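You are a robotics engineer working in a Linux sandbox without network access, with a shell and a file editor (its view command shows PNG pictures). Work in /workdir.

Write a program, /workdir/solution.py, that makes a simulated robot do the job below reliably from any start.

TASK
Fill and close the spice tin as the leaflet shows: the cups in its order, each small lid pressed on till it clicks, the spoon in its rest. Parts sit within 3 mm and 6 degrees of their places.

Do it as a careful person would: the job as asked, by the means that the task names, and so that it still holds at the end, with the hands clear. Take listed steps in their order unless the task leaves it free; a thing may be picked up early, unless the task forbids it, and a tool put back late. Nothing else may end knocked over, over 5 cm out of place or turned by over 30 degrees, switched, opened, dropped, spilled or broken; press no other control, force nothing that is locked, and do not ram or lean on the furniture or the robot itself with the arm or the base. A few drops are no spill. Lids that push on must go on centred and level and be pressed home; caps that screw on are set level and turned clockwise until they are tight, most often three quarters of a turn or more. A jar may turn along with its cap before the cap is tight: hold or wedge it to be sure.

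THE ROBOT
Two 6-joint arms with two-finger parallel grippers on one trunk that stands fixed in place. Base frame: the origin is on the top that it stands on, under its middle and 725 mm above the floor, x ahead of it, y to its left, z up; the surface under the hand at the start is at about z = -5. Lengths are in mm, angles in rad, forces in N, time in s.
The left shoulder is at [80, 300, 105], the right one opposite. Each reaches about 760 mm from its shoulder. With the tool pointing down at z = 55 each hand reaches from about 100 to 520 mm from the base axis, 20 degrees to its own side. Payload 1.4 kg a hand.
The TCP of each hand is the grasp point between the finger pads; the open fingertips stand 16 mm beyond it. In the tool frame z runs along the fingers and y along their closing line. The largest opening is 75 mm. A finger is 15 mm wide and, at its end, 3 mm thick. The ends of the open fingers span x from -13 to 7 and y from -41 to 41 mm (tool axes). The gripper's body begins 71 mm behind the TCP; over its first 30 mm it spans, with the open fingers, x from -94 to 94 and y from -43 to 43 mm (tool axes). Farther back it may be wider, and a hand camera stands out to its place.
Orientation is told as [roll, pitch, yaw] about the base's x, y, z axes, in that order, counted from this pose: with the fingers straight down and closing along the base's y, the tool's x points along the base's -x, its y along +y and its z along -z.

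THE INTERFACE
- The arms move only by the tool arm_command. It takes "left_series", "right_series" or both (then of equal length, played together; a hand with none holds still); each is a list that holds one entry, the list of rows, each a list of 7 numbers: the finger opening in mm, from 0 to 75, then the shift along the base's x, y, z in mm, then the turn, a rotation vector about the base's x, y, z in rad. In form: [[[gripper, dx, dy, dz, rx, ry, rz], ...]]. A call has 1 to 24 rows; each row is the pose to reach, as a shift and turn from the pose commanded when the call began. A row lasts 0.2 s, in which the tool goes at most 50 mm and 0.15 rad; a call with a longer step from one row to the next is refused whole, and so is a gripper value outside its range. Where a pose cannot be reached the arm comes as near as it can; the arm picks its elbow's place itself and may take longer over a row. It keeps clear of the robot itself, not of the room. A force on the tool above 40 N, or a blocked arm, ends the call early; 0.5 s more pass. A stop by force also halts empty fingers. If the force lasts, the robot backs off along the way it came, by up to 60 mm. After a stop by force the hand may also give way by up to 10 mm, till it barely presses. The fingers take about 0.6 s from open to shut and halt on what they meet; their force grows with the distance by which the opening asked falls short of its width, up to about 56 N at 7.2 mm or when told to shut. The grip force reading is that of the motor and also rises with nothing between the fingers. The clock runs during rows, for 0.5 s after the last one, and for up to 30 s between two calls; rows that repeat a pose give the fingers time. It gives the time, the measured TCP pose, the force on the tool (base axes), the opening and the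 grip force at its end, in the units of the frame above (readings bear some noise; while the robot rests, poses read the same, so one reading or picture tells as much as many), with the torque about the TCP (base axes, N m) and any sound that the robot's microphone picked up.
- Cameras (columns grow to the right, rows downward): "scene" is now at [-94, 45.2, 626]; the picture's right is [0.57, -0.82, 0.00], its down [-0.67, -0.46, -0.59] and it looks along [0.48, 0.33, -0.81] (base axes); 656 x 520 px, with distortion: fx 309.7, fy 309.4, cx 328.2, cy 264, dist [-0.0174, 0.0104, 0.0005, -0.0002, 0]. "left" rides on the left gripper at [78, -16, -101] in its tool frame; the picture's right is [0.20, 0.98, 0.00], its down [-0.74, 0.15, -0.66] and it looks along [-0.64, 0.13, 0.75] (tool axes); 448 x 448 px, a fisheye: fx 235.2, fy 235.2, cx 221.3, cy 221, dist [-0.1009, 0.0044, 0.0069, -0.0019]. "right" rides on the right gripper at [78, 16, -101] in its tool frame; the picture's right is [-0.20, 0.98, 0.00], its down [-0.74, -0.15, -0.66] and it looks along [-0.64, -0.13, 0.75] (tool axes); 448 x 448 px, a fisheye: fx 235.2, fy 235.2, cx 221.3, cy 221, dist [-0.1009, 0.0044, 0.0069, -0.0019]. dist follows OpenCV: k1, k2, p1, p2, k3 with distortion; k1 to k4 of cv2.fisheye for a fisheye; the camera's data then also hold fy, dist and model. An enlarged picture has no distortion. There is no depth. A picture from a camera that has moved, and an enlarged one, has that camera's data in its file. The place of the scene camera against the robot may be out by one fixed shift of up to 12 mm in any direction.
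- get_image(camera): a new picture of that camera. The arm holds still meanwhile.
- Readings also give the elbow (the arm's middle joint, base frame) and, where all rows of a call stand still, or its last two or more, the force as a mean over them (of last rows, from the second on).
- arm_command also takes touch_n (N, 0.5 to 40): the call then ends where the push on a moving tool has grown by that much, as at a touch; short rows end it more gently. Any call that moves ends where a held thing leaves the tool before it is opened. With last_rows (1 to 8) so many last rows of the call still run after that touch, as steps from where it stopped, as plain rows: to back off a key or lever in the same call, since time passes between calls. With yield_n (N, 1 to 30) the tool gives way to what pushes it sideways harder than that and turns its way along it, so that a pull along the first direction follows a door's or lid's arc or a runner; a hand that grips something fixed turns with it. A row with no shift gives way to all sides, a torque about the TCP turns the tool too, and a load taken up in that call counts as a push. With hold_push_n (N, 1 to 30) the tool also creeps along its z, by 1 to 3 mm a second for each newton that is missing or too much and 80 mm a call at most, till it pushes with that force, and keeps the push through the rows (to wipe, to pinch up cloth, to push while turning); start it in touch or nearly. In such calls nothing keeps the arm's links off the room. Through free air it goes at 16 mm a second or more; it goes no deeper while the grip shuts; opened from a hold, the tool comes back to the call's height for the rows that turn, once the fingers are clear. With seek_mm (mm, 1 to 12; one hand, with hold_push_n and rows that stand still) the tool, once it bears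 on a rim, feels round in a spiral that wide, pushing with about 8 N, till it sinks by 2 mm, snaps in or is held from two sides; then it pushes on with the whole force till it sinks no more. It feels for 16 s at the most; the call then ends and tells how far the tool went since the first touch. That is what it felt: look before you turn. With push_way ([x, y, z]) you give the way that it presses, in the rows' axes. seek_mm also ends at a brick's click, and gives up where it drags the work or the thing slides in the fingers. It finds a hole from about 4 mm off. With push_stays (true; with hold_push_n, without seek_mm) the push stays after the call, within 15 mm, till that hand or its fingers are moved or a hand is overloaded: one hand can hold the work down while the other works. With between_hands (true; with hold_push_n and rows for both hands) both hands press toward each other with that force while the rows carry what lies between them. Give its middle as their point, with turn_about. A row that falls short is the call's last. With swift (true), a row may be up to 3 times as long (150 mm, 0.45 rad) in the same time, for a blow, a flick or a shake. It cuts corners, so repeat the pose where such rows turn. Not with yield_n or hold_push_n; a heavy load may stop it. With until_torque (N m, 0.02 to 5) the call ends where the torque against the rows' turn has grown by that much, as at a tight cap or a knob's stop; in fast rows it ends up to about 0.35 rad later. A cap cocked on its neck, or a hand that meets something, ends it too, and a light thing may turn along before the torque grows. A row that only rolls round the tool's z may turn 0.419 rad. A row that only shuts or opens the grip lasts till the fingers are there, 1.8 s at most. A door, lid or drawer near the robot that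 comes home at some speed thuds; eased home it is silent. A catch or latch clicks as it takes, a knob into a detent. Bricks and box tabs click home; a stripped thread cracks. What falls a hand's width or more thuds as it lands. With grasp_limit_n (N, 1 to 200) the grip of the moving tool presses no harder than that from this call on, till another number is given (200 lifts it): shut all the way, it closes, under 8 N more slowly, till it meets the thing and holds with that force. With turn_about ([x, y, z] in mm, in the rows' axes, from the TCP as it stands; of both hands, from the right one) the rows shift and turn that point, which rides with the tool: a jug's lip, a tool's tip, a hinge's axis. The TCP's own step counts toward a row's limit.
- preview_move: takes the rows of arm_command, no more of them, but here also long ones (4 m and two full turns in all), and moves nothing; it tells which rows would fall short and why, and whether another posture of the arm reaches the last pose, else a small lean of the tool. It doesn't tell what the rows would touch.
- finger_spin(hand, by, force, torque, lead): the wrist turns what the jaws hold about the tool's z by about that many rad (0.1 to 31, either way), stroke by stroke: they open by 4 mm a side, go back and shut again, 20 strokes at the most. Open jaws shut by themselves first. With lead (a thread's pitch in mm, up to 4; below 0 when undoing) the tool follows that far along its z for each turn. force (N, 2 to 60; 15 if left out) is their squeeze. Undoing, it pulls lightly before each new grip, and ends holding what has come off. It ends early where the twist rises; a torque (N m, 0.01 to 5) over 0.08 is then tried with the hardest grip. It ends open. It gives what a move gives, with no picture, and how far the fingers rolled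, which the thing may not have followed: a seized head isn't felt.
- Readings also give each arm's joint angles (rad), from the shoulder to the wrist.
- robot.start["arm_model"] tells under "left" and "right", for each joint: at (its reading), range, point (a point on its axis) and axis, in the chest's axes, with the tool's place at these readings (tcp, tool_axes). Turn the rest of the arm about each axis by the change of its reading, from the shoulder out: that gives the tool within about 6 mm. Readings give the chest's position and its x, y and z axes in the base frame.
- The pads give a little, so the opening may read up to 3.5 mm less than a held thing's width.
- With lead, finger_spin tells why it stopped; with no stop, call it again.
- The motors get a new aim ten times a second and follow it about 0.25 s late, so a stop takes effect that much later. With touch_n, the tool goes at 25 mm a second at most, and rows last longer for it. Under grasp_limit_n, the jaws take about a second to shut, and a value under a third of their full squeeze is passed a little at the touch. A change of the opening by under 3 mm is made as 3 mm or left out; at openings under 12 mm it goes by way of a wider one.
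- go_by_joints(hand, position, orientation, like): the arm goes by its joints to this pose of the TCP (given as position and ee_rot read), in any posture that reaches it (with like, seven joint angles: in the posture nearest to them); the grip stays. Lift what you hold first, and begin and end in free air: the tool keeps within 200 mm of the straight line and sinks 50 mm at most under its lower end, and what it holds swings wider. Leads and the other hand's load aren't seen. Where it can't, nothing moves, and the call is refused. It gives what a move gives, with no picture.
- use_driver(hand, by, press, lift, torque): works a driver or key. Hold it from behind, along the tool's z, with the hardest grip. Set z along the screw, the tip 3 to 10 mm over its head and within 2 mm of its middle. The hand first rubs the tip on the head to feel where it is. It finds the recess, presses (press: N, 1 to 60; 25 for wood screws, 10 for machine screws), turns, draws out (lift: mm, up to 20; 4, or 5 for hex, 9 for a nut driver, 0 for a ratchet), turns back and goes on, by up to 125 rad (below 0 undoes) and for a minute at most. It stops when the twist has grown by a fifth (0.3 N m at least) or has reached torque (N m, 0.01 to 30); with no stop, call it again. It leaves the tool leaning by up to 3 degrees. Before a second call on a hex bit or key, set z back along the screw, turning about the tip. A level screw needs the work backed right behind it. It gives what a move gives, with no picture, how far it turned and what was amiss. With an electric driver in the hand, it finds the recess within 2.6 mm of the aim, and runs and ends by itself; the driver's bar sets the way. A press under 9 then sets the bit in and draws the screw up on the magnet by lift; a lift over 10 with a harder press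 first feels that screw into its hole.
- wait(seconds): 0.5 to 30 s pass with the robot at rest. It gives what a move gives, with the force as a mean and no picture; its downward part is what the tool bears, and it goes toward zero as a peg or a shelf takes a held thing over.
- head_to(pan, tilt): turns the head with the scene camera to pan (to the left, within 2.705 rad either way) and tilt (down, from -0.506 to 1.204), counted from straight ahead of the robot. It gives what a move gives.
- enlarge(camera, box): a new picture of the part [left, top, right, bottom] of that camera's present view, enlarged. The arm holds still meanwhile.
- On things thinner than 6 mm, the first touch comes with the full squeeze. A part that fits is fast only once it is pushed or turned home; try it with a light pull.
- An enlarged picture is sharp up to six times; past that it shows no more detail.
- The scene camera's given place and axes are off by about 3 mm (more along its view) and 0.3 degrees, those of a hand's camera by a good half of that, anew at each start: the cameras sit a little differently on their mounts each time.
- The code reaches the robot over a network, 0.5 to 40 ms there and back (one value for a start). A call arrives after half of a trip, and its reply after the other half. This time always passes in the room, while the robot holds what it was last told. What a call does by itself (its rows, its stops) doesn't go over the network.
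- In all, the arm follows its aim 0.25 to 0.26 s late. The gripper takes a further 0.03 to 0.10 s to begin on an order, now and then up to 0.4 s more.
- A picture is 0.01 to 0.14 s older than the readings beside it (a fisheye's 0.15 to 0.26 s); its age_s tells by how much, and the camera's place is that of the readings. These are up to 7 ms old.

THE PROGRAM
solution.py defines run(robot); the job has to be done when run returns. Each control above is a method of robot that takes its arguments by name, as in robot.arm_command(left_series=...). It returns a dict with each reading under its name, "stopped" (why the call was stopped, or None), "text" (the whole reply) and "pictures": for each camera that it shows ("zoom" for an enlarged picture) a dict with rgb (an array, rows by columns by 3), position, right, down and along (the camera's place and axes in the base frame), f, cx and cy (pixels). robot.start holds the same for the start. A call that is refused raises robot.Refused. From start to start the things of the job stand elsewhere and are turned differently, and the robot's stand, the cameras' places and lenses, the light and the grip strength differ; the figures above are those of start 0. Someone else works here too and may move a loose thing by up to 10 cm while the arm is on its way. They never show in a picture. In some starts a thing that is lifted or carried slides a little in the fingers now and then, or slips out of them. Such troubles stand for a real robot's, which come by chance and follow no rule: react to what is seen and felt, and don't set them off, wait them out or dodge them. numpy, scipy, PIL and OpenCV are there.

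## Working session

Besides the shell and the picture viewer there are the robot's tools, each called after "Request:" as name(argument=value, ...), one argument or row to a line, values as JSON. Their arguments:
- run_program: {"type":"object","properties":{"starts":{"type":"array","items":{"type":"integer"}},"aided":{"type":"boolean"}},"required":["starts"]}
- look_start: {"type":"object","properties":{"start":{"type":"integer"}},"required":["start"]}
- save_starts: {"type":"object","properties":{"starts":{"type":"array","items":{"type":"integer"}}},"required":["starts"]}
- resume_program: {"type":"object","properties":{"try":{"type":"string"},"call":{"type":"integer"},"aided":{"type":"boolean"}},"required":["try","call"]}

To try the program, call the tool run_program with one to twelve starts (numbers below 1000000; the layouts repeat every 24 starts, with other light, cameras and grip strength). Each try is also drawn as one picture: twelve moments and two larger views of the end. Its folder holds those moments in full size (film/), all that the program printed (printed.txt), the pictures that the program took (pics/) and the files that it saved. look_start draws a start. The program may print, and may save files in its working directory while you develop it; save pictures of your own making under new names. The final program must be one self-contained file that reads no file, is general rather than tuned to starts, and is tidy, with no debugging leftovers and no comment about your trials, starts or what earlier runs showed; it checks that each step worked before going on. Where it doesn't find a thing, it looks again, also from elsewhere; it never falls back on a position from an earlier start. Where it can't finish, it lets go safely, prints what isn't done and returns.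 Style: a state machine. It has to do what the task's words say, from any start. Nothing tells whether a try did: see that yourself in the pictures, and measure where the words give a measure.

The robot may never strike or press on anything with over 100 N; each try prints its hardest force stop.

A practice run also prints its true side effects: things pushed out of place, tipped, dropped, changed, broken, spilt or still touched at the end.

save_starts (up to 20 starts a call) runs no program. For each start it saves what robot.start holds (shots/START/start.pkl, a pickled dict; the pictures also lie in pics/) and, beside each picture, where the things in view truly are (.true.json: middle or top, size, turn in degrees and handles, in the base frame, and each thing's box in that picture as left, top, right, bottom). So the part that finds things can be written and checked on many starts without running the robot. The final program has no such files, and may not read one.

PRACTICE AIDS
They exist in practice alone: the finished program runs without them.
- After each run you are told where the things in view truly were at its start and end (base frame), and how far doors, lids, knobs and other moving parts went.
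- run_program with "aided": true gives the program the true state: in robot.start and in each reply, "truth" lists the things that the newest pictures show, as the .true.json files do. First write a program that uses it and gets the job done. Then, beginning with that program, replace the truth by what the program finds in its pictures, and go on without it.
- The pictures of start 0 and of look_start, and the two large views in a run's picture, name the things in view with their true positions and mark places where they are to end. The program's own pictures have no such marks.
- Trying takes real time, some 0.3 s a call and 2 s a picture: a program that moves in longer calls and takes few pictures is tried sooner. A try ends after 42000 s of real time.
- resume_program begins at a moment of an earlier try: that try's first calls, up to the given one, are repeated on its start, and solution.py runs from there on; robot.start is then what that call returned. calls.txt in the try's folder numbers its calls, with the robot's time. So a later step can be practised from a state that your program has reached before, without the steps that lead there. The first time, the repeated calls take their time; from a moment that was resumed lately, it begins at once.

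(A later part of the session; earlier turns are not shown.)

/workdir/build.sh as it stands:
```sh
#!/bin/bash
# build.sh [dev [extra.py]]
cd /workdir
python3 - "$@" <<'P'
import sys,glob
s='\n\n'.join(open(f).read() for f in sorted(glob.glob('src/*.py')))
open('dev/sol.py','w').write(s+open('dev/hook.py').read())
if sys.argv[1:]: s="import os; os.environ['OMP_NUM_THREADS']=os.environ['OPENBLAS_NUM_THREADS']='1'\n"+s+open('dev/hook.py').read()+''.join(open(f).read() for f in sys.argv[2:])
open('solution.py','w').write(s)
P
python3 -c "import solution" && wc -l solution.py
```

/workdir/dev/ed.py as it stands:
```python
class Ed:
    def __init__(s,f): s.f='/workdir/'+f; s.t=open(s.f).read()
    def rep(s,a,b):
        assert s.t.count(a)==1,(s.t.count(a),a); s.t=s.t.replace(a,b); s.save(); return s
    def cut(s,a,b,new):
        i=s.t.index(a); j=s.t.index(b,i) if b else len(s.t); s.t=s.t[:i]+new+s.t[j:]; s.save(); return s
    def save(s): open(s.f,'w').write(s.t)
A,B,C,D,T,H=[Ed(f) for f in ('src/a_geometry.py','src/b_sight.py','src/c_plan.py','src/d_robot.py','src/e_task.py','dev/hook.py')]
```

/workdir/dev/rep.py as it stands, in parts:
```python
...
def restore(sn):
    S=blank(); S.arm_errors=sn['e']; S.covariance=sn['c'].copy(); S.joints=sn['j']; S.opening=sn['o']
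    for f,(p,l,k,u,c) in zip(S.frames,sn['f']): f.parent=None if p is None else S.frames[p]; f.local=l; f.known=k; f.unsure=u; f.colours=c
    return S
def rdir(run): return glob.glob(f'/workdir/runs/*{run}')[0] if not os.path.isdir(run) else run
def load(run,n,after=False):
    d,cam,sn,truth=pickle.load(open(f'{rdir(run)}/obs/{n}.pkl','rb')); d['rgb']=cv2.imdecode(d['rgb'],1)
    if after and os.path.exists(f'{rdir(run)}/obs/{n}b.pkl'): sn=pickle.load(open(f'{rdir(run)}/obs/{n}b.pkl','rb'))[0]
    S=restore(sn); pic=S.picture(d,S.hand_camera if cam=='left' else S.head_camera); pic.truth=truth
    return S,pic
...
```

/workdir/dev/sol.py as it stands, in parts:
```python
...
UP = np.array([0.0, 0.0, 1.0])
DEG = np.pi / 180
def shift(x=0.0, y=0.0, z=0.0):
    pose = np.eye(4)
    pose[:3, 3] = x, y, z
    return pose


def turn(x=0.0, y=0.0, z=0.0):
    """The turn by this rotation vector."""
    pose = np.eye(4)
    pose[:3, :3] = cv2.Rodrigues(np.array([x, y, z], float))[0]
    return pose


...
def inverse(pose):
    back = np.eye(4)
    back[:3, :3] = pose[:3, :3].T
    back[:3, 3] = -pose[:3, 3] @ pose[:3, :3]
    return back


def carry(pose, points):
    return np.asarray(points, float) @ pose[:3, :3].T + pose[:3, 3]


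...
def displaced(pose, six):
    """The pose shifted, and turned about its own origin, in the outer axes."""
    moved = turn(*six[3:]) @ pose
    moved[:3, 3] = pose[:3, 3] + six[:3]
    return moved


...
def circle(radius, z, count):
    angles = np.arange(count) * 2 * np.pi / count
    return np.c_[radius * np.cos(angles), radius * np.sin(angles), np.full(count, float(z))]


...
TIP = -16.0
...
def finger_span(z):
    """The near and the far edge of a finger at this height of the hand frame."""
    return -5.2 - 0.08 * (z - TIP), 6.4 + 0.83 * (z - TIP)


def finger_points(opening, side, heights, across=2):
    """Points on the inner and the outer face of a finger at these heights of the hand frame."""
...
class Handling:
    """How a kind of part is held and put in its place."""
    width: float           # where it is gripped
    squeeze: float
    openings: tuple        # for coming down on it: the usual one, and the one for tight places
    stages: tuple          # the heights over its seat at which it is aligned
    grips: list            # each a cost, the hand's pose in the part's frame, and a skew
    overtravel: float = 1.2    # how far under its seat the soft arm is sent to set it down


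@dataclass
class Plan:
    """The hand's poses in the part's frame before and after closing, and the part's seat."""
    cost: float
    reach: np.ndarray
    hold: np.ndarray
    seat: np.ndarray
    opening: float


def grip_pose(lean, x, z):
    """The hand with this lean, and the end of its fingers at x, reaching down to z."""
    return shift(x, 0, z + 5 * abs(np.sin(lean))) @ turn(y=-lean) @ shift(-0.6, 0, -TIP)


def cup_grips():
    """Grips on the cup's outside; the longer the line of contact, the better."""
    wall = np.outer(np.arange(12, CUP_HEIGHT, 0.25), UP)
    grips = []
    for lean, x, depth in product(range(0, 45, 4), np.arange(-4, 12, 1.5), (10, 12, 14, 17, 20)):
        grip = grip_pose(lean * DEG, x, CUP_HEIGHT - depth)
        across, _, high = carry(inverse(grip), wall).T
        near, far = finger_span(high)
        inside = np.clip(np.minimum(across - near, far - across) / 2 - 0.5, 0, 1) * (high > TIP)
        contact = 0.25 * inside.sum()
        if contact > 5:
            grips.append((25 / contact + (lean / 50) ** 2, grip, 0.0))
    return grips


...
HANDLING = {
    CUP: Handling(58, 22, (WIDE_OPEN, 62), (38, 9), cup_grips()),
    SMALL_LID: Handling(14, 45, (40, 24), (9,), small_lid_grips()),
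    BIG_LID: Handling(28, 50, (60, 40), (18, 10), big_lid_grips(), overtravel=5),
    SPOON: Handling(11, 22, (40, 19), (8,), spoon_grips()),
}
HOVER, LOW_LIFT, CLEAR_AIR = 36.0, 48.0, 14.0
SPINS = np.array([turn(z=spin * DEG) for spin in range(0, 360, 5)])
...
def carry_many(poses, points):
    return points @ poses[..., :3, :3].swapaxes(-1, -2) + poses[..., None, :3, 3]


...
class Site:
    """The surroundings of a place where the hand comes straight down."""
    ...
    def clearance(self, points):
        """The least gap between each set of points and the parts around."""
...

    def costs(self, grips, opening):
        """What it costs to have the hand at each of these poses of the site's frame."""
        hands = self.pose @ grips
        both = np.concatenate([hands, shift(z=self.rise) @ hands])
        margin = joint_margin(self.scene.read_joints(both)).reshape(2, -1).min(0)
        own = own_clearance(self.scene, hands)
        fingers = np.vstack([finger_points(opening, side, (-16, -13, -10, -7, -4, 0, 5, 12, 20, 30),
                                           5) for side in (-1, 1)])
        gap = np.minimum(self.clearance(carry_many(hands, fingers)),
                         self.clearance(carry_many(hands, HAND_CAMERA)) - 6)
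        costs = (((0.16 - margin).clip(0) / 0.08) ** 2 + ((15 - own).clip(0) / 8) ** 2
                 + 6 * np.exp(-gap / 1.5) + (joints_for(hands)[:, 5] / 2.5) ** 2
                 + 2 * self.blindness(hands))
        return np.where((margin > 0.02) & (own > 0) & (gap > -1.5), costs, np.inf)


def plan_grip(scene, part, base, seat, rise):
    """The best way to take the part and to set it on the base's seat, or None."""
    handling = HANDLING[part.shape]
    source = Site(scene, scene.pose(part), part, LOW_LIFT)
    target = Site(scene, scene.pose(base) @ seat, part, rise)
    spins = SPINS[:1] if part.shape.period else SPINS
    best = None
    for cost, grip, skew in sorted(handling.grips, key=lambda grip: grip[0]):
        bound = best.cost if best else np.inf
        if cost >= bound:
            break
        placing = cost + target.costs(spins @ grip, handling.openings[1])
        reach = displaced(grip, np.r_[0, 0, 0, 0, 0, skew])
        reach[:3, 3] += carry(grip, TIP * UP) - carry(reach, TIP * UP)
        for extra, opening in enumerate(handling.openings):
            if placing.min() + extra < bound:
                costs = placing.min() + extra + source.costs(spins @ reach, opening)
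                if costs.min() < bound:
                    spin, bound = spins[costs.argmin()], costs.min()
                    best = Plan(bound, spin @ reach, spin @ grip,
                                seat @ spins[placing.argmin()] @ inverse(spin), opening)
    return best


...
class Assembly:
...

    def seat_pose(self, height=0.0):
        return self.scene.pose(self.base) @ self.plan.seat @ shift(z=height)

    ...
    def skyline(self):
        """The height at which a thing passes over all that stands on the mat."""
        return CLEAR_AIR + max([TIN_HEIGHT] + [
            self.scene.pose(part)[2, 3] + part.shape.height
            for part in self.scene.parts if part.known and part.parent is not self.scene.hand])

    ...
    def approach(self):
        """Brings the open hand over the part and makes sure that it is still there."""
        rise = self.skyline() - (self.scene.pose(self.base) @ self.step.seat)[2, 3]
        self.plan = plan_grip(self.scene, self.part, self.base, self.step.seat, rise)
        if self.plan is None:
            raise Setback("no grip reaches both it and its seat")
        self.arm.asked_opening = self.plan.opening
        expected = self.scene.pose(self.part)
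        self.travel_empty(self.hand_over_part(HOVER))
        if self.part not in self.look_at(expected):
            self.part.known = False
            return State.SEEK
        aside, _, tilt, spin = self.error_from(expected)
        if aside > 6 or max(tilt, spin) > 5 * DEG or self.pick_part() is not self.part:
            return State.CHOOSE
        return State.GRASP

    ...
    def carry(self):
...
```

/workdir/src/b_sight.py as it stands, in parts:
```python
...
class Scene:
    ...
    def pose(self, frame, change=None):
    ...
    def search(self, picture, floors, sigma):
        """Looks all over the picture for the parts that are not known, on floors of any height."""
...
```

```bash
cd /workdir
cat > lg.sh <<'E'
#!/bin/bash
# lg.sh run from to [width]
awk -v a=$2 -v b=$3 '{if (match($0,/^  #[0-9]+/)) n=substr($0,4,RLENGTH-3)+0; if (n>=a && n<=b) print}' /workdir/runs/*$1/out.txt | sed 's/  */ /g; s/\[ /[/g; s/ \]/]/g; s/, / /g' | cut -c1-${4:-190}
E
chmod +x lg.sh; ./lg.sh 017_start9 150 176
```

```text
 #150 L T:82 c1:93 c4:94 c5:88 B:75 c6:75 seat[-0.3 -0.5 1. -0.1 0. -0.1]
CHOOSE cpu24
APPROACH rock salt cup cpu24
 #151 t180 21r g75 [-100.9 266.8 -12.3 3.3 18.6 92.5] p [399.4 591.4 81.7] F [1.1 1.2 0.4] o 75.0 
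 #152 L c0:95 c2:84 c3:74 S:68 hand[-9.1 2.1 -35.1 -0.1 -0.2 0.2]
 plan 7.4 lean 16 tip [-0.1 0. 21.2] open 75.0 yaw 40 67 skew 0
GRASP rock salt cup cpu26
 #153 t182 5r g75 [-1. 2.7 -32.2 0.1 -0.2 0.2] p [398.3 593.8 50.8] F [0.0 0.4 0.9] o 75.0 
 #154 L c0:95 c2:91 c3:71 S:83 hand[-1.5 -0.1 -5.7 -0.1 0.4 -0.2]
 #155 t183 3r g75 [0.1 0.2 -5.9 -0.3 0.3 -0.2] p [398.3 594.8 44.2] F [-1.6 -0.3 0.6] o 75.0 
 #156 t185 5r g0 [0. 0. 0. 0. 0. 0.] p [398.3 594.8 44.0] F [1.6 2.1 2.5] o 57.5 
CARRY rock salt cup cpu26
 #157 t187 5r g0 [0.1 -0.2 12. -0. 0. -0.] p [397.9 595.5 54.8] F [2.0 1.1 -0.6] o 57.5 
 #158 L c0:94 c3:71 c2:88 seat[-46.3 298.4 6.7 0.1 -0.2 -26.6] hand[-0. -0. 1.2 -0. -0.1 0.]
 #159 t191 17r g0 [46.8 -300.5 64.4 -0.8 0.7 26.8] p [445.8 293.8 120.1] F [2.6 0.0 0.2] o 57.5 
 #160 L T:81 c6:92 c2:86 seat[0.6 -2.4 75.3 -0.2 0.4 -0.2] hand[-0.2 -0.1 1.4 -0.1 -0.1 0.]
ALIGN rock salt cup cpu26
 #161 t193 7r g0 [-0.8 2.3 -37.3 0.3 -0.4 0.2] p [442.9 296.2 82.8] F [0.7 -0.9 -0.5] o 57.5 
 #162 L T:75 c5:79 c6:88 c2:88 c1:60 seat[-2.1 -0. 38.1 -0.1 0.1 0.1] hand[-0.2 -0.1 1.4 -0. 0. 0.]
 #163 t194 3r g0 [2.1 0. -0.1 0.1 -0.1 -0.1] p [444.8 296.6 82.8] F [-2.5 0.3 -1.6] o 57.5 
 #164 L T:76 c5:77 c6:91 c2:88 c1:61 seat[-0.2 0.2 38.3 -0.1 -0.1 0.2] hand[-0.2 -0.1 1.3 -0. 0. 0.]
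 #165 t197 6r g0 [0.2 -0.3 -29.3 0.1 0.1 -0.2] p [445.2 295.9 55.2] F [-0.8 -0.6 -0.4] o 57.5 
 #166 L T:67 c1:65 c5:79 c2:64 c4:79 c6:63 seat[0.3 0.1 10.6 -0.1 -0.2 0.1] hand[-0.3 -0. 1.3 -0.1 -0. 0.]
SET_DOWN rock salt cup cpu27
 #167 t198 5r g0 [-0.2 -0.2 -11.8 0.1 0.2 -0.1] p [445.0 296.6 47.2] F [0.4 0.7 12.3] o 57.3 
 #168 L T:73 c1:68 c4:68 c5:78 c6:74 c2:60 seat[0.7 2.3 4.2 0.2 -0.2 0.7] hand[-0.2 -0. 1.3 -0.1 0.1 0.]
 #169 t200 4r g0 [-0.6 -2.1 -5.3 -0.2 0.2 -0.7] p [444.7 295.9 46.1] F [-2.2 2.1 19.0] o 57.3 
 #170 L T:71 c4:81 c5:85 c6:74 c1:63 c2:59 seat[0.8 2.1 3.9 0.1 -0.6 1.1] hand[-0.2 0.1 1.3 -0.2 0.1 0.1]
 #171 t202 4r g0 [-0.6 -2.1 -5. -0.1 0.6 -1.1] p [444.5 295.2 43.9] F [-4.1 3.7 24.5] o 57.3 
 #172 L T:75 c1:72 c4:83 c5:80 c6:74 c2:64 seat[0.7 2.2 3.6 0. -0.6 1.1] hand[-0.1 -0. 1.3 -0.2 0.2 0.]
SET_DOWN rock salt cup: it does not come down on its seat
RECOVER rock salt cup cpu28
PUT_BACK rock salt cup cpu28
 #173 t206 21r g0 [-45.8 297.6 5.3 0.8 -0. -27.] p [406.1 580.6 71.2] F [-2.3 -4.4 14.1] o 57.5 ['stops so far: 1 the hardest at 45 N' 'stopped in row 21 (left hand): the force on the tool p
PUT_BACK rock salt cup: a move ended early: stopped in row 21 (left hand): the force on the tool passed its limit at 45 N (the readings are from after the stop); the commanded pose is now th
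RECOVER rock salt cup cpu28
PUT_BACK rock salt cup cpu28
 #174 t209 12r g0 [-7. 13.3 -17.9 -0.7 1.7 2.4] p [399.2 597.9 51.8] F [1.4 0.9 13.1] o 54.4 ['stops so far: 1 the hardest at 45 N']
 #175 t211 5r g0 [-0.1 -3.8 -8.4 -0.7 -0.2 0.2] p [399.8 597.2 49.9] F [-1.4 -0.2 22.4] o 54.4 ['stops so far: 1 the hardest at 45 N']
 #176 t212 2r g62 [0. 0. 0. 0. 0. 0.] p [398.0 598.9 49.8] F [-3.6 3.0 20.6] o 61.9 ['stops so far: 1 the hardest at 45 N']
```

```bash
cd /workdir; ./lg.sh 017_start0 168 180; echo ...; ./lg.sh 017_start0 220 238
```

```text
 #168 t214 15r g0 [-43.5 -187.4 67. -1.7 -4. 38.6] p [214.1 341.6 120.4] F [0.4 1.4 0.7] o 57.4 
 #169 L T:88 c1:74 c2:82 c3:75 c4:91 c5:88 c6:83 c0:87 seat[0.9 -1.3 73.4 -0. -0.3 -0.1] hand[-0.4 0.3 0.8 -0.4 0.1 0.1]
ALIGN cumin cup cpu33
 #170 t216 6r g0 [-0.9 1.3 -35.4 0.1 0.3 0.1] p [212.8 343.4 87.2] F [-1.0 -0.6 -0.6] o 57.4 
 #171 L T:87 c1:84 c2:82 c3:74 c4:93 c5:91 c6:79 c0:87 seat[0.3 -0.5 40. 0.1 -0.5 -0.1] hand[-0.3 0.3 0.8 -0.5 0. 0.1]
 #172 t218 6r g0 [-0.2 0.6 -31.2 -0.1 0.5 0.1] p [215.5 344.4 59.0] F [4.5 1.1 18.4] o 57.1 
 #173 L T:70 c1:88 c4:93 c5:97 c6:81 c0:86 c3:87 seat[4. 1.6 12.3 0.6 -0.8 -0.2] hand[-0.4 0.3 0.8 -0.6 0. 0.1]
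 #174 t219 3r g0 [-3.6 -1.2 -3.5 -0.5 0.8 0.2] p [214.5 344.6 57.4] F [5.0 0.2 20.9] o 57.1 
 #175 L T:76 c1:86 c3:88 c4:91 c5:96 c6:82 c0:84 seat[4.1 1.6 11.6 0.1 -0.9 0.] hand[-0.4 0.3 0.7 -0.7 0. 0.1]
 #176 t221 3r g0 [-3.6 -1.6 -2.7 -0.1 0.8 0.] p [212.6 343.5 55.1] F [6.0 3.9 28.8] o 57.1 
 #177 L T:72 c0:84 c4:92 c5:97 c3:90 c1:91 c6:81 seat[4.3 1.5 11.6 0. -0.9 -0.2] hand[-0.4 0.3 0.7 -0.6 0.2 0.1]
 #178 t222 3r g0 [-3.6 -1.5 -2.7 -0.1 0.9 0.2] p [215.4 343.4 58.3] F [0.5 1.2 17.1] o 57.1 ['stops so far: 1 the hardest at 43 N' 'stopped in row 3 (left hand): the force on the tool passed
ALIGN cumin cup: a move ended early: stopped in row 3 (left hand): the force on the tool passed its limit at 43 N (the readings are from after the stop); the commanded pose is now the measur
RECOVER cumin cup cpu34
PUT_BACK cumin cup cpu34
 #179 t226 19r g0 [40.2 187.6 -5.1 2. 4.8 -38.] p [251.1 530.3 50.1] F [-0.5 -0.5 0.8] o 57.4 ['stops so far: 1 the hardest at 43 N']
 #180 t228 5r g0 [5.4 0.3 -6. -0.8 -1.3 -0.3] p [256.3 530.3 43.8] F [-0.9 -0.7 2.0] o 57.4 ['stops so far: 1 the hardest at 43 N']
...
 #220 t280 3r g0 [1.3 0.8 1.5 0.3 0.3 0.3] p [204.3 410.4 86.2] F [-1.2 -0.4 -1.8] o 57.1 ['stops so far: 1 the hardest at 43 N']
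 #221 L T:77 c0:95 c1:89 c4:76 c5:77 l1:81 c2:82 seat[0.4 -0.4 37.8 -0.1 -0.1 0.1] hand[0.7 -0. 1. -0.2 -0.1 0.1]
 #222 t281 6r g0 [-0.7 0.5 -28.8 0.1 0.1 -0.1] p [204.4 410.4 58.2] F [-0.9 -0.7 0.0] o 57.1 ['stops so far: 1 the hardest at 43 N']
 #223 L T:71 c3:77 c5:85 c6:78 l1:81 c2:80 c4:60 seat[1. -0.4 10.1 0. -0. 0.1] hand[0.7 -0. 1. -0.3 -0.1 0.1]
 #224 t283 3r g0 [-1.1 0.5 -1.2 -0. 0.1 -0.1] p [204.1 411.3 57.7] F [1.9 0.3 1.9] o 57.1 ['stops so far: 1 the hardest at 43 N']
 #225 L T:73 c3:76 c4:73 c5:86 c6:83 l1:78 c2:80 seat[1.3 -0.3 9.9 -0.1 -0.4 0.2] hand[0.6 -0. 1.1 -0.3 -0.2 0.1]
 #226 t284 3r g0 [-1. 0.2 -0.8 0.1 0.4 -0.1] p [204.3 411.0 57.2] F [2.2 -0.1 2.9] o 57.1 ['stops so far: 1 the hardest at 43 N']
 #227 L T:70 c3:75 c5:88 c6:87 l1:77 c2:76 c4:59 seat[1.6 -0.3 9.4 -0.3 -0.5 0.] hand[0.4 0. 1.2 -0.4 -0.2 0.2]
 #228 t285 3r g0 [-1.2 0.1 -0.3 0.3 0.5 0.] p [205.2 410.8 56.8] F [0.6 0.3 0.0] o 57.1 ['stops so far: 1 the hardest at 43 N']
 #229 L T:74 c3:71 c5:82 c6:86 l1:77 c2:80 c4:65 seat[2.2 -0. 8.8 0.1 -0.5 -0.2] hand[0.4 -0. 1.3 -0.4 -0.1 0.2]
 #230 t287 3r g0 [-1.9 0.2 0.2 -0.1 0.5 0.2] p [204.2 411.5 56.9] F [1.1 -0.4 0.6] o 57.1 ['stops so far: 1 the hardest at 43 N']
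 #231 L T:74 c3:70 c5:81 c6:80 l1:79 c2:80 c4:61 seat[1.1 -0. 9.2 -0.1 -0. -0.1] hand[0.3 -0. 1.5 -0.4 -0.1 0.2]
 #232 t288 3r g0 [-1.1 -0. -0.2 0.1 0. 0.1] p [203.9 411.6 57.2] F [3.1 -0.3 0.3] o 57.1 ['stops so far: 1 the hardest at 43 N']
 #233 L T:73 c3:70 c5:83 c6:79 l1:79 c2:82 c4:68 seat[1. 0.1 9.5 -0. -0.2 -0.1] hand[0.2 0. 1.6 -0.4 -0.2 0.2]
SET_DOWN fennel cup cpu43
 #234 t290 5r g0 [-1. -0.1 -10.7 0. 0.2 0.1] p [203.9 410.3 50.7] F [1.4 0.3 22.9] o 57.1 ['stops so far: 1 the hardest at 43 N']
 #235 L T:88 c5:81 c6:77 l1:64 c3:62 c2:78 c4:62 seat[1.7 0.2 7.6 0.8 -0.5 0.4] hand[0.5 -0.1 1.2 -0.3 0.6 0.1]
 #236 t291 5r g0 [-1.7 0.4 -9.2 -0.7 0.6 -0.4] p [206.1 410.2 52.8] F [-0.9 -0.1 16.0] o 57.1 ['stops so far: 2 the hardest at 47 N' 'stopped in row 3 (left hand): the force on the tool pass
SET_DOWN fennel cup: a move ended early: stopped in row 3 (left hand): the force on the tool passed its limit at 47 N (the readings are from after the stop); the commanded pose is now the me
RECOVER fennel cup cpu43
PUT_BACK fennel cup cpu43
 #237 t296 22r g0 [46.3 279.1 10.4 -0.7 -5.1 90.2] p [249.6 688.2 59.2] F [0.4 1.3 0.2] o 56.8 ['stops so far: 2 the hardest at 47 N']
 #238 t297 3r g0 [-0.1 0.1 -8.5 -0. 0. 0.] p [250.6 688.6 51.6] F [0.1 0.0 1.0] o 56.8 ['stops so far: 2 the hardest at 47 N']
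```

```bash
cd /workdir; grep -h "^  plan" runs/017_start0/out.txt | head -16; echo; grep -h "^  plan" runs/017_start9/out.txt | head -5; cd dev; python3 rep.py 3 500 017_start9:172a 017_start0:175a 235a; ls ../runs/017_start9/film
```

```text
  plan 1.3 lean 0 tip [-0.1 -0.  14. ] open 75.0 yaw 80 14 skew 0
  plan 2.1 lean 28 tip [-1.5  0.  16.1] open 75.0 yaw 35 89 skew 0
  plan 3.5 lean 32 tip [ 1.5  0.  24.3] open 75.0 yaw 75 9 skew 0
  plan 3.5 lean 32 tip [ 3.   0.  24.3] open 75.0 yaw 69 -46 skew 0
  plan 5.7 lean 0 tip [ 1.4  0.  22. ] open 75.0 yaw 55 64 skew 0
  plan 13.0 lean 8 tip [ 2.9 -0.  20.6] open 75.0 yaw 45 84 skew 0
  plan 12.5 lean 0 tip [ 1.4 -0.  24. ] open 75.0 yaw 44 54 skew 0
  plan 9.3 lean 24 tip [-3.  -0.  21.8] open 75.0 yaw 60 -30 skew 0
  plan 9.2 lean 8 tip [ 2.9  0.  20.6] open 75.0 yaw 60 150 skew 0
  plan 9.1 lean 8 tip [ 2.9  0.  20.6] open 75.0 yaw 75 150 skew 0
  plan 9.0 lean 16 tip [-4.6 -0.  23.2] open 75.0 yaw 74 -35 skew 0
  plan 8.7 lean 20 tip [-4.6  0.  18.5] open 75.0 yaw 75 -30 skew 0
  plan 8.7 lean 20 tip [-4.6  0.  18.5] open 75.0 yaw 74 -30 skew 0
  plan 8.1 lean 12 tip [-4.6  0.  24.9] open 75.0 yaw 74 -30 skew 0
  plan 0.1 lean 8 tip [-1.2  0.  10.1] open 40 yaw 0 34 skew 0
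  plan 0.7 lean 0 tip [-1.6  0.   9.5] open 40 yaw 5 -4 skew 0

  plan 1.4 lean 12 tip [-0.1 -0.  14.9] open 75.0 yaw 55 7 skew 0
  plan 2.1 lean 28 tip [-1.5 -0.  16.1] open 75.0 yaw 40 82 skew 0
  plan 3.5 lean 32 tip [ 1.5  0.  24.3] open 75.0 yaw 60 1 skew 0
  plan 3.5 lean 32 tip [ 3.  -0.  24.3] open 75.0 yaw 50 -53 skew 0
  plan 7.4 lean 16 tip [-0.1  0.  21.2] open 75.0 yaw 40 67 skew 0
00_0s.png
01_17s.png
02_46s.png
03_62s.png
04_79s.png
05_102s.png
06_123s.png
07_155s.png
08_183s.png
09_222s.png
10_285s.png
11_328s.png
```

View /workdir/pics/a.png

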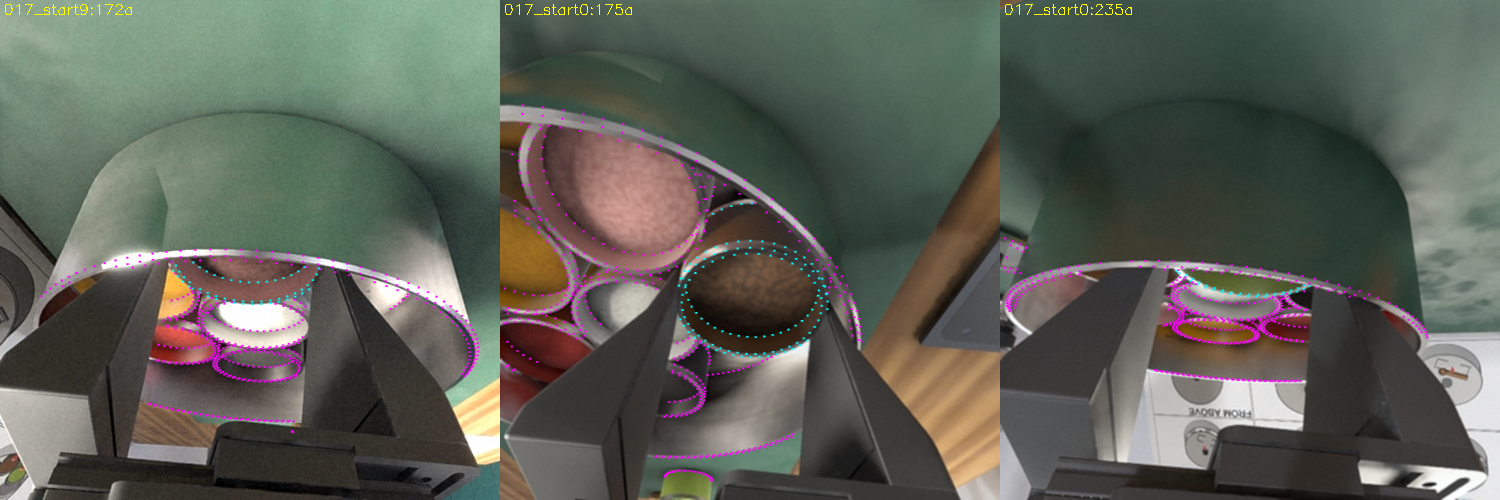

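```bash
cd /workdir/dev; cat > t19.py <<'P'
from rep import *
import re
def snaps(run):
    F=0; st=''
    for l in open(rdir(run)+'/out.txt'):
        if l[0]!=' ': st=l.split(' cpu')[0]
        m=re.search(r' F \[(.*?)\]',l)
        if m: F=eval(m.group(1))
        m=re.match(r'  #(\d+) L.*seat\[(.*?)\]',l)
        if m and st.startswith(('ALIGN','SET_D')) and st.endswith('cup') and 'lid' not in st:
            seat=np.array(m.group(2).split(),float)
            if seat[2]<20: yield int(m.group(1)),st,F,seat
def fgap(P,o,hull=False):
    x,y,z=P.T; t=np.abs(y)-o/2
    th=np.interp(z,[TIP,50],[2.7,27]) if hull else np.interp(z,[TIP,0,12,25,50,70],[2.7,4.3,6.3,11.5,27,27])
    n,f=finger_span(z); d=np.c_[np.maximum(n-x,x-f),np.maximum(-t,t-th),TIP-z]
    g=np.linalg.norm(d.clip(0),axis=1)+np.minimum(d.max(1),0); i=g.argmin()
    return g[i],np.array([x[i],t[i],z[i]])
if __name__=='__main__':
  for run in sys.argv[1:]:
    L=list(snaps(run))
    for k,(n,st,F,seat) in enumerate(L):
        if k+1<len(L) and L[k+1][0]-n<=2 and (F[2]<10 or L[k-1][2][2]>10 and n-L[k-1][0]<=2): continue
        S=restore(pickle.load(open(f'{rdir(run)}/obs/{n}b.pkl','rb'))[0]); Hb=inverse(S.pose(S.hand))
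        rim=carry(Hb@S.pose(S.parts[0]),circle(91,64,1500)); g,p=fgap(rim,58); gh,_=fgap(rim,58,True)
        nb=[carry(Hb@S.pose(c),circle(29,34,400)) for c in S.parts if c.parent is S.parts[0]]
        g2,p2=fgap(np.vstack(nb),58) if nb else (99,np.zeros(3))
        print(run[:3],n,st.split()[1][:4],'Fz%.0f'%F[2],seat[:3],'rim %.1f hull %.1f'%(g,gh),p.round(),'nb %.1f'%g2,p2.round())
P
python3 t19.py 017_start0 017_start9 012_start8 | sed 's/  */ /g'
```

```text
017 51 salt Fz3 [-0.9 0. 1.3] rim 30.8 hull 26.7 [64. 35. 28.] nb 99.0 [0. 0. 0.]
017 70 must Fz7 [-0. 0.5 0.6] rim 11.2 hull 7.0 [40. 13. 13.] nb 18.4 [-23. -10. 17.]
017 103 chil Fz3 [1.6 1.9 1. ] rim 2.5 hull -1.5 [28. 7. 8.] nb 4.7 [-11. 5. 3.]
017 133 turm Fz8 [0.2 0.3 0.9] rim 4.7 hull 0.5 [29. 9. 7.] nb 4.7 [-11. 6. 2.]
017 156 rock Fz4 [ 0. -0.5 1.3] rim 1.6 hull -2.2 [-9. 12. 23.] nb 0.9 [18. 4. -3.]
017 173 cumi Fz18 [ 4. 1.6 12.3] rim 0.0 hull -4.3 [-7. 7. 13.] nb -1.3 [ 5. 1. -14.]
017 177 cumi Fz29 [ 4.3 1.5 11.6] rim -0.1 hull -4.5 [-7. 7. 14.] nb -1.3 [ 5. 2. -13.]
017 204 cumi Fz9 [-0. 0.8 0.8] rim 2.6 hull -1.5 [-10. 12. 21.] nb -0.1 [ 4. 4. -4.]
017 235 fenn Fz23 [1.7 0.2 7.6] rim -2.2 hull -3.9 [-6. 8. 23.] nb 2.3 [ 10. 4. -14.]
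017 273 fenn Fz28 [ 4.3 -0.5 7.3] rim -1.0 hull -3.2 [28. 5. 12.] nb 0.4 [-6. 4. -9.]
017 300 fenn Fz14 [2.2 0.2 2.6] rim -1.2 hull -3.2 [-7. 9. 23.] nb 0.1 [ 11. 3. -10.]
017 304 fenn Fz30 [1.7 0.5 2.9] rim -1.3 hull -3.5 [-7. 9. 23.] nb 1.4 [ 12. 4. -10.]
017 333 fenn Fz18 [ 1.5 -1. 4.6] rim -1.9 hull -3.7 [-7. 11. 27.] nb -0.4 [13. 3. -7.]
017 335 fenn Fz32 [ 1.6 -1. 4.7] rim -1.9 hull -3.7 [-7. 10. 27.] nb -0.3 [13. 3. -7.]
017 361 fenn Fz18 [ 2.5 -1.3 3.4] rim -1.7 hull -3.6 [-7. 11. 27.] nb 0.1 [13. 4. -8.]
017 363 fenn Fz25 [ 2.2 -1.6 3.3] rim -1.8 hull -3.6 [-7. 11. 27.] nb -0.2 [13. 3. -8.]
017 389 fenn Fz3 [0.5 0.5 0.3] rim -0.2 hull -2.3 [-8. 9. 19.] nb 6.2 [ 14. 7. -13.]
017 54 salt Fz1 [-0.3 -0.7 0.4] rim 40.0 hull 36.9 [-31. 52. 36.] nb 99.0 [0. 0. 0.]
017 83 must Fz2 [-0.1 0.5 0.4] rim 11.9 hull 7.7 [40. 14. 13.] nb 18.9 [-23. -11. 18.]
017 114 chil Fz3 [0.1 0.8 0.7] rim 3.6 hull -0.8 [28. 8. 7.] nb 4.2 [-11. 5. 2.]
017 147 turm Fz2 [-0.1 -0.5 0.9] rim 5.6 hull 1.3 [29. 9. 7.] nb 4.2 [-11. 6. 3.]
017 168 rock Fz12 [0.7 2.3 4.2] rim -0.9 hull -3.4 [-8. 10. 24.] nb 2.0 [14. 4. -9.]
017 172 rock Fz24 [0.7 2.2 3.6] rim -0.9 hull -3.3 [-7. 10. 24.] nb 1.8 [14. 4. -9.]
012 45 salt Fz11 [-0.5 -0.4 0.9] rim 34.0 hull 29.2 [62. 39. 26.] nb 99.0 [0. 0. 0.]
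012 47 salt Fz14 [-0.3 -0.5 0.7] rim 33.2 hull 28.5 [62. 39. 27.] nb 99.0 [0. 0. 0.]
012 67 must Fz5 [-0.7 0.8 0.3] rim 9.4 hull 6.6 [-17. 20. 31.] nb 15.9 [ 36. -10. 5.]
012 89 chil Fz4 [0.9 0.1 0.5] rim 3.9 hull -0.5 [30. 9. 9.] nb 3.3 [-10. 6. 4.]
012 113 turm Fz7 [ 0.5 -1.5 0.6] rim 4.7 hull 0.0 [29. 9. 8.] nb 3.2 [-10. 5. 3.]
012 136 rock Fz4 [-0.4 -0.1 0.8] rim 1.2 hull -2.4 [-9. 12. 25.] nb -1.1 [18. 3. -1.]
012 157 cumi Fz5 [ 0.3 -0.1 0.5] rim 4.3 hull 1.3 [-12. 12. 22.] nb -0.4 [12. 3. -8.]
012 174 fenn Fz2 [ 2.3 -1.4 8.8] rim -1.5 hull -3.3 [-7. 9. 23.] nb 1.7 [ 12. 5. -11.]
```

```bash
cd /workdir/dev; cat > t20.py <<'P'
from rep import *
S=restore(pickle.load(open(f'{rdir("017_start0")}/obs/235b.pkl','rb'))[0]); tin=S.parts[0]
for c in S.parts:
    if c.parent is tin:
        x,y=c.local[:2,3]; a=round(np.arctan2(y,x)/DEG/30)*30*DEG; r=60*(np.hypot(x,y)>30); c.local=shift(r*np.cos(a),r*np.sin(a),4)
part=[p for p in S.parts if p.parent is S.hand][0]
seat=S.pose(tin)@turn(z=150*DEG)@shift(60,0,4)@turn(z=np.pi); site=Site(S,seat,part,70)
wall=np.outer(np.arange(12,34,.25),UP)
sp=np.array([turn(z=a*DEG) for a in range(0,185,5)])
fing=np.vstack([finger_points(59,s,np.arange(-16,34,1.5),5) for s in (-1,1)])
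for depth in (6,8,10,12):
  for up in (0,2,4,6,8):
    R=[]
    for lean,x in product(range(-8,45,4),np.arange(-6,8,1)):
        g=grip_pose(lean*DEG,x,34-depth); ac,_,hi=carry(inverse(g),wall).T; n,f=finger_span(hi)
        con=.25*(np.clip(np.minimum(ac-n,f-ac)/2-.5,0,1)*(hi>TIP)).sum()
        if con>depth*.55:
            gp=site.clearance(carry_many(seat@shift(z=up)@sp@g,fing)); R+=[(v,lean,x,5*i,con) for i,v in enumerate(gp)]
    R=np.array(R); a=R[R[:,3]<90]; b=R[R[:,3]>90]; c=a[a[:,1]>=16]
    print(depth,up,a[a[:,0].argmax()],c[c[:,0].argmax()],b[b[:,0].argmax()])
P
python3 t20.py | sed 's/  */ /g'
```

```text
6 0 [ 2.6 12. -4. 0. 3.3] [ 1.8 16. -1. 0. 4.2] [ 2.1 20. 4. 180. 4.3]
6 2 [ 3.2 12. -4. 0. 3.3] [ 2.5 16. -2. 0. 4. ] [ 2.7 20. 4. 180. 4.3]
6 4 [ 3.7 12. -3. 0. 4.2] [ 3.2 16. -2. 0. 4. ] [ 3.3 20. 4. 180. 4.3]
6 6 [ 4.5 8. -4. 0. 4. ] [ 4. 16. -2. 0. 4.] [ 3.9 20. 4. 180. 4.3]
6 8 [ 5.2 4. -5. 0. 3.6] [ 5. 16. -1. 0. 4.2] [ 4.6 40. 4. 180. 4. ]
8 0 [ 2. 12. -4. 0. 5.3] [ 1.2 16. -2. 0. 6. ] [ 2. 24. 5. 180. 4.6]
8 2 [ 2.6 12. -4. 0. 5.3] [ 1.8 16. -1. 0. 6.2] [ 2.6 24. 5. 180. 4.6]
8 4 [ 3.5 8. -5. 0. 4.6] [ 2.5 16. -2. 0. 6. ] [ 3.3 24. 5. 180. 4.6]
8 6 [ 4.4 8. -5. 0. 4.6] [ 3.2 16. -2. 0. 6. ] [ 4. 24. 5. 180. 4.6]
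8 8 [ 4.9 8. -5. 0. 4.6] [ 4. 16. -2. 0. 6.] [ 4.6 24. 5. 180. 4.6]
10 0 [ 1.5 8. -5. 0. 6.6] [ 0.6 16. -2. 0. 8. ] [ 1.3 20. 5. 180. 6.3]
10 2 [ 2. 4. -6. 0. 6.2] [ 1.2 16. -2. 0. 8. ] [ 2. 20. 5. 180. 6.3]
10 4 [ 2.7 4. -6. 0. 6.2] [ 1.8 16. -1. 0. 8.2] [ 2.7 20. 5. 180. 6.3]
10 6 [ 3.5 8. -5. 0. 6.6] [ 2.5 16. -2. 0. 8. ] [ 3.3 24. 5. 180. 6.6]
10 8 [ 4.4 8. -5. 0. 6.6] [ 3.2 16. -2. 0. 8. ] [ 4. 24. 5. 180. 6.6]
12 0 [ 1.2 8. -6. 0. 7. ] [-0. 16. -2. 0. 10.] [ 0.9 24. 6. 180. 6.7]
12 2 [ 1.6 8. -6. 0. 7. ] [ 0.6 16. -2. 0. 10. ] [ 1.6 24. 6. 180. 6.7]
12 4 [ 2.4 8. -6. 0. 7. ] [ 1.2 16. -2. 0. 10. ] [ 2.3 24. 6. 180. 6.7]
12 6 [ 2.9 8. -6. 0. 7. ] [ 1.8 16. -1. 0. 10.2] [ 3. 24. 6. 180. 6.7]
12 8 [ 3.5 8. -5. 0. 8.6] [ 2.5 16. -2. 0. 10. ] [ 3.7 24. 6. 180. 6.7]
```

```bash
cd /workdir/dev; python3 - <<'P'
from ed import *
C.rep("    overtravel: float = 1.2    # how far under its seat the soft arm is sent to set it down\n",
"""    overtravel: float = 1.2    # how far under its seat the soft arm is sent to set it down
    slides: tuple = (0,)   # how far it may slide down by itself, if the fingers can't follow it
""")
C.rep("    opening: float\n\n\ndef grip_pose","    opening: float\n    slide: float = 0.0\n\n\ndef grip_pose")
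C.rep("product(range(0, 45, 4), np.arange(-4, 12, 1.5), (10, 12, 14, 17, 20))","product(range(0, 45, 4), range(-6, 7), (10, 12, 15, 20))")
C.rep("(38, 9), cup_grips())","(38, 12), cup_grips(), slides=(0, 4, 7))")
C.rep("6 * np.exp(-gap / 1.5)","20 * np.exp(-gap / 1.5)")
C.rep("(gap > -1.5)","(gap > -1)")
C.rep("""    def costs(self, grips, opening):
        \"\"\"What it costs to have the hand at each of these poses of the site's frame.\"\"\"
        hands = self.pose @ grips
        both = np.concatenate([hands, shift(z=self.rise) @ hands])""","""    def costs(self, grips, opening, height=0.0):
        \"\"\"What it costs to have the hand that high over each of these poses of the site's frame.\"\"\"
        hands = shift(z=height) @ self.pose @ grips
        both = np.concatenate([hands, shift(z=self.rise - height) @ hands])""")
C.cut("def plan_grip",None,'''def plan_seat(site, shape, hold):
    """The cost, the spin and the slide with which a part that is held so is best set down."""
    handling = HANDLING[shape]
    spins = SPINS[:1] if shape.period else SPINS
    costs = np.array([site.costs(spins @ hold, handling.openings[1], slide) + slide / 5
                      for slide in handling.slides])
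    slide, spin = np.unravel_index(costs.argmin(), costs.shape)
    return costs.min(), spins[spin], handling.slides[slide]


def plan_grip(part, target, seat):
    """The best way to take the part and to set it on its seat at the target site, or None."""
    handling = HANDLING[part.shape]
    source = Site(target.scene, target.scene.pose(part), part, LOW_LIFT)
    spins = SPINS[:1] if part.shape.period else SPINS
    best, bound = None, np.inf
    for cost, grip, skew in sorted(handling.grips, key=lambda grip: grip[0]):
        if cost >= bound:
            break
        placing, seat_spin, _ = plan_seat(target, part.shape, grip)
        reach = displaced(grip, np.r_[0, 0, 0, 0, 0, skew])
        reach[:3, 3] += carry(grip, TIP * UP) - carry(reach, TIP * UP)
        for extra, opening in enumerate(handling.openings):
            if cost + placing + extra < bound:
                costs = cost + placing + extra + source.costs(spins @ reach, opening)
                if costs.min() < bound:
                    spin, bound = spins[costs.argmin()], costs.min()
                    best = Plan(bound, spin @ reach, spin @ grip,
                                seat @ seat_spin @ inverse(spin), opening)
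    return best
''')
T.rep('''        rise = self.skyline() - (self.scene.pose(self.base) @ self.step.seat)[2, 3]
        self.plan = plan_grip(self.scene, self.part, self.base, self.step.seat, rise)
''','''        self.plan = plan_grip(self.part, self.target(), self.step.seat)
''')
T.rep('''    def seat_pose(self, height=0.0):''','''    def target(self):
        pose = self.scene.pose(self.base) @ self.step.seat
        return Site(self.scene, pose, self.part, self.skyline() - pose[2, 3])

    def seat_pose(self, height=0.0):''')
P
cd ..; ./build.sh dev; cd dev; grep -n "def kit" -A14 geo.py
```

```text
1556 solution.py
34:def kit(truth):
35-    A=np.array([KIT[NM[t['name']]] for t in truth if t['name'] in NM],float); B=np.array([t['centre'][:2] for t in truth if t['name'] in NM])
36-    a=(A-A.mean(0))@[1,1j]; b=(B-B.mean(0))@[1,1j]; yaw=np.angle((b*a.conj()).sum())
37-    c=np.array([*B.mean(0),0])-rz(yaw)@[*A.mean(0),0]; c[2]=truth[0]['foot_top_z'][0]
38-    return c,yaw,{k:c+rz(yaw)@[*v,0] for k,v in KIT.items()}
39-def proj(p,X,t=None,R=None):
40-    t=p['position'] if t is None else t; R=p['R'] if R is None else R
41-    v=(X-t)@R; z=np.maximum(v[...,2],1e-3)
42-    return np.stack([p['cx']+p['f']*v[...,0]/z,p['cy']+p['f']*v[...,1]/z],-1)
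43-def circ(c,r,n=180):
44-    a=np.arange(n)*2*np.pi/n; return c+r*np.stack([np.cos(a),np.sin(a),0*a],-1)
45-RIM={'tin':(94,64),'big':(95,11),'cup':(29,34),'lid':(28.5,7)}
46-def kind(k): return k if k in('tin','big') else 'lid' if k[0]=='l' else 'cup'
47-def draw(im,uv,col=(255,0,255),s=1):
48-    for u in uv:
```

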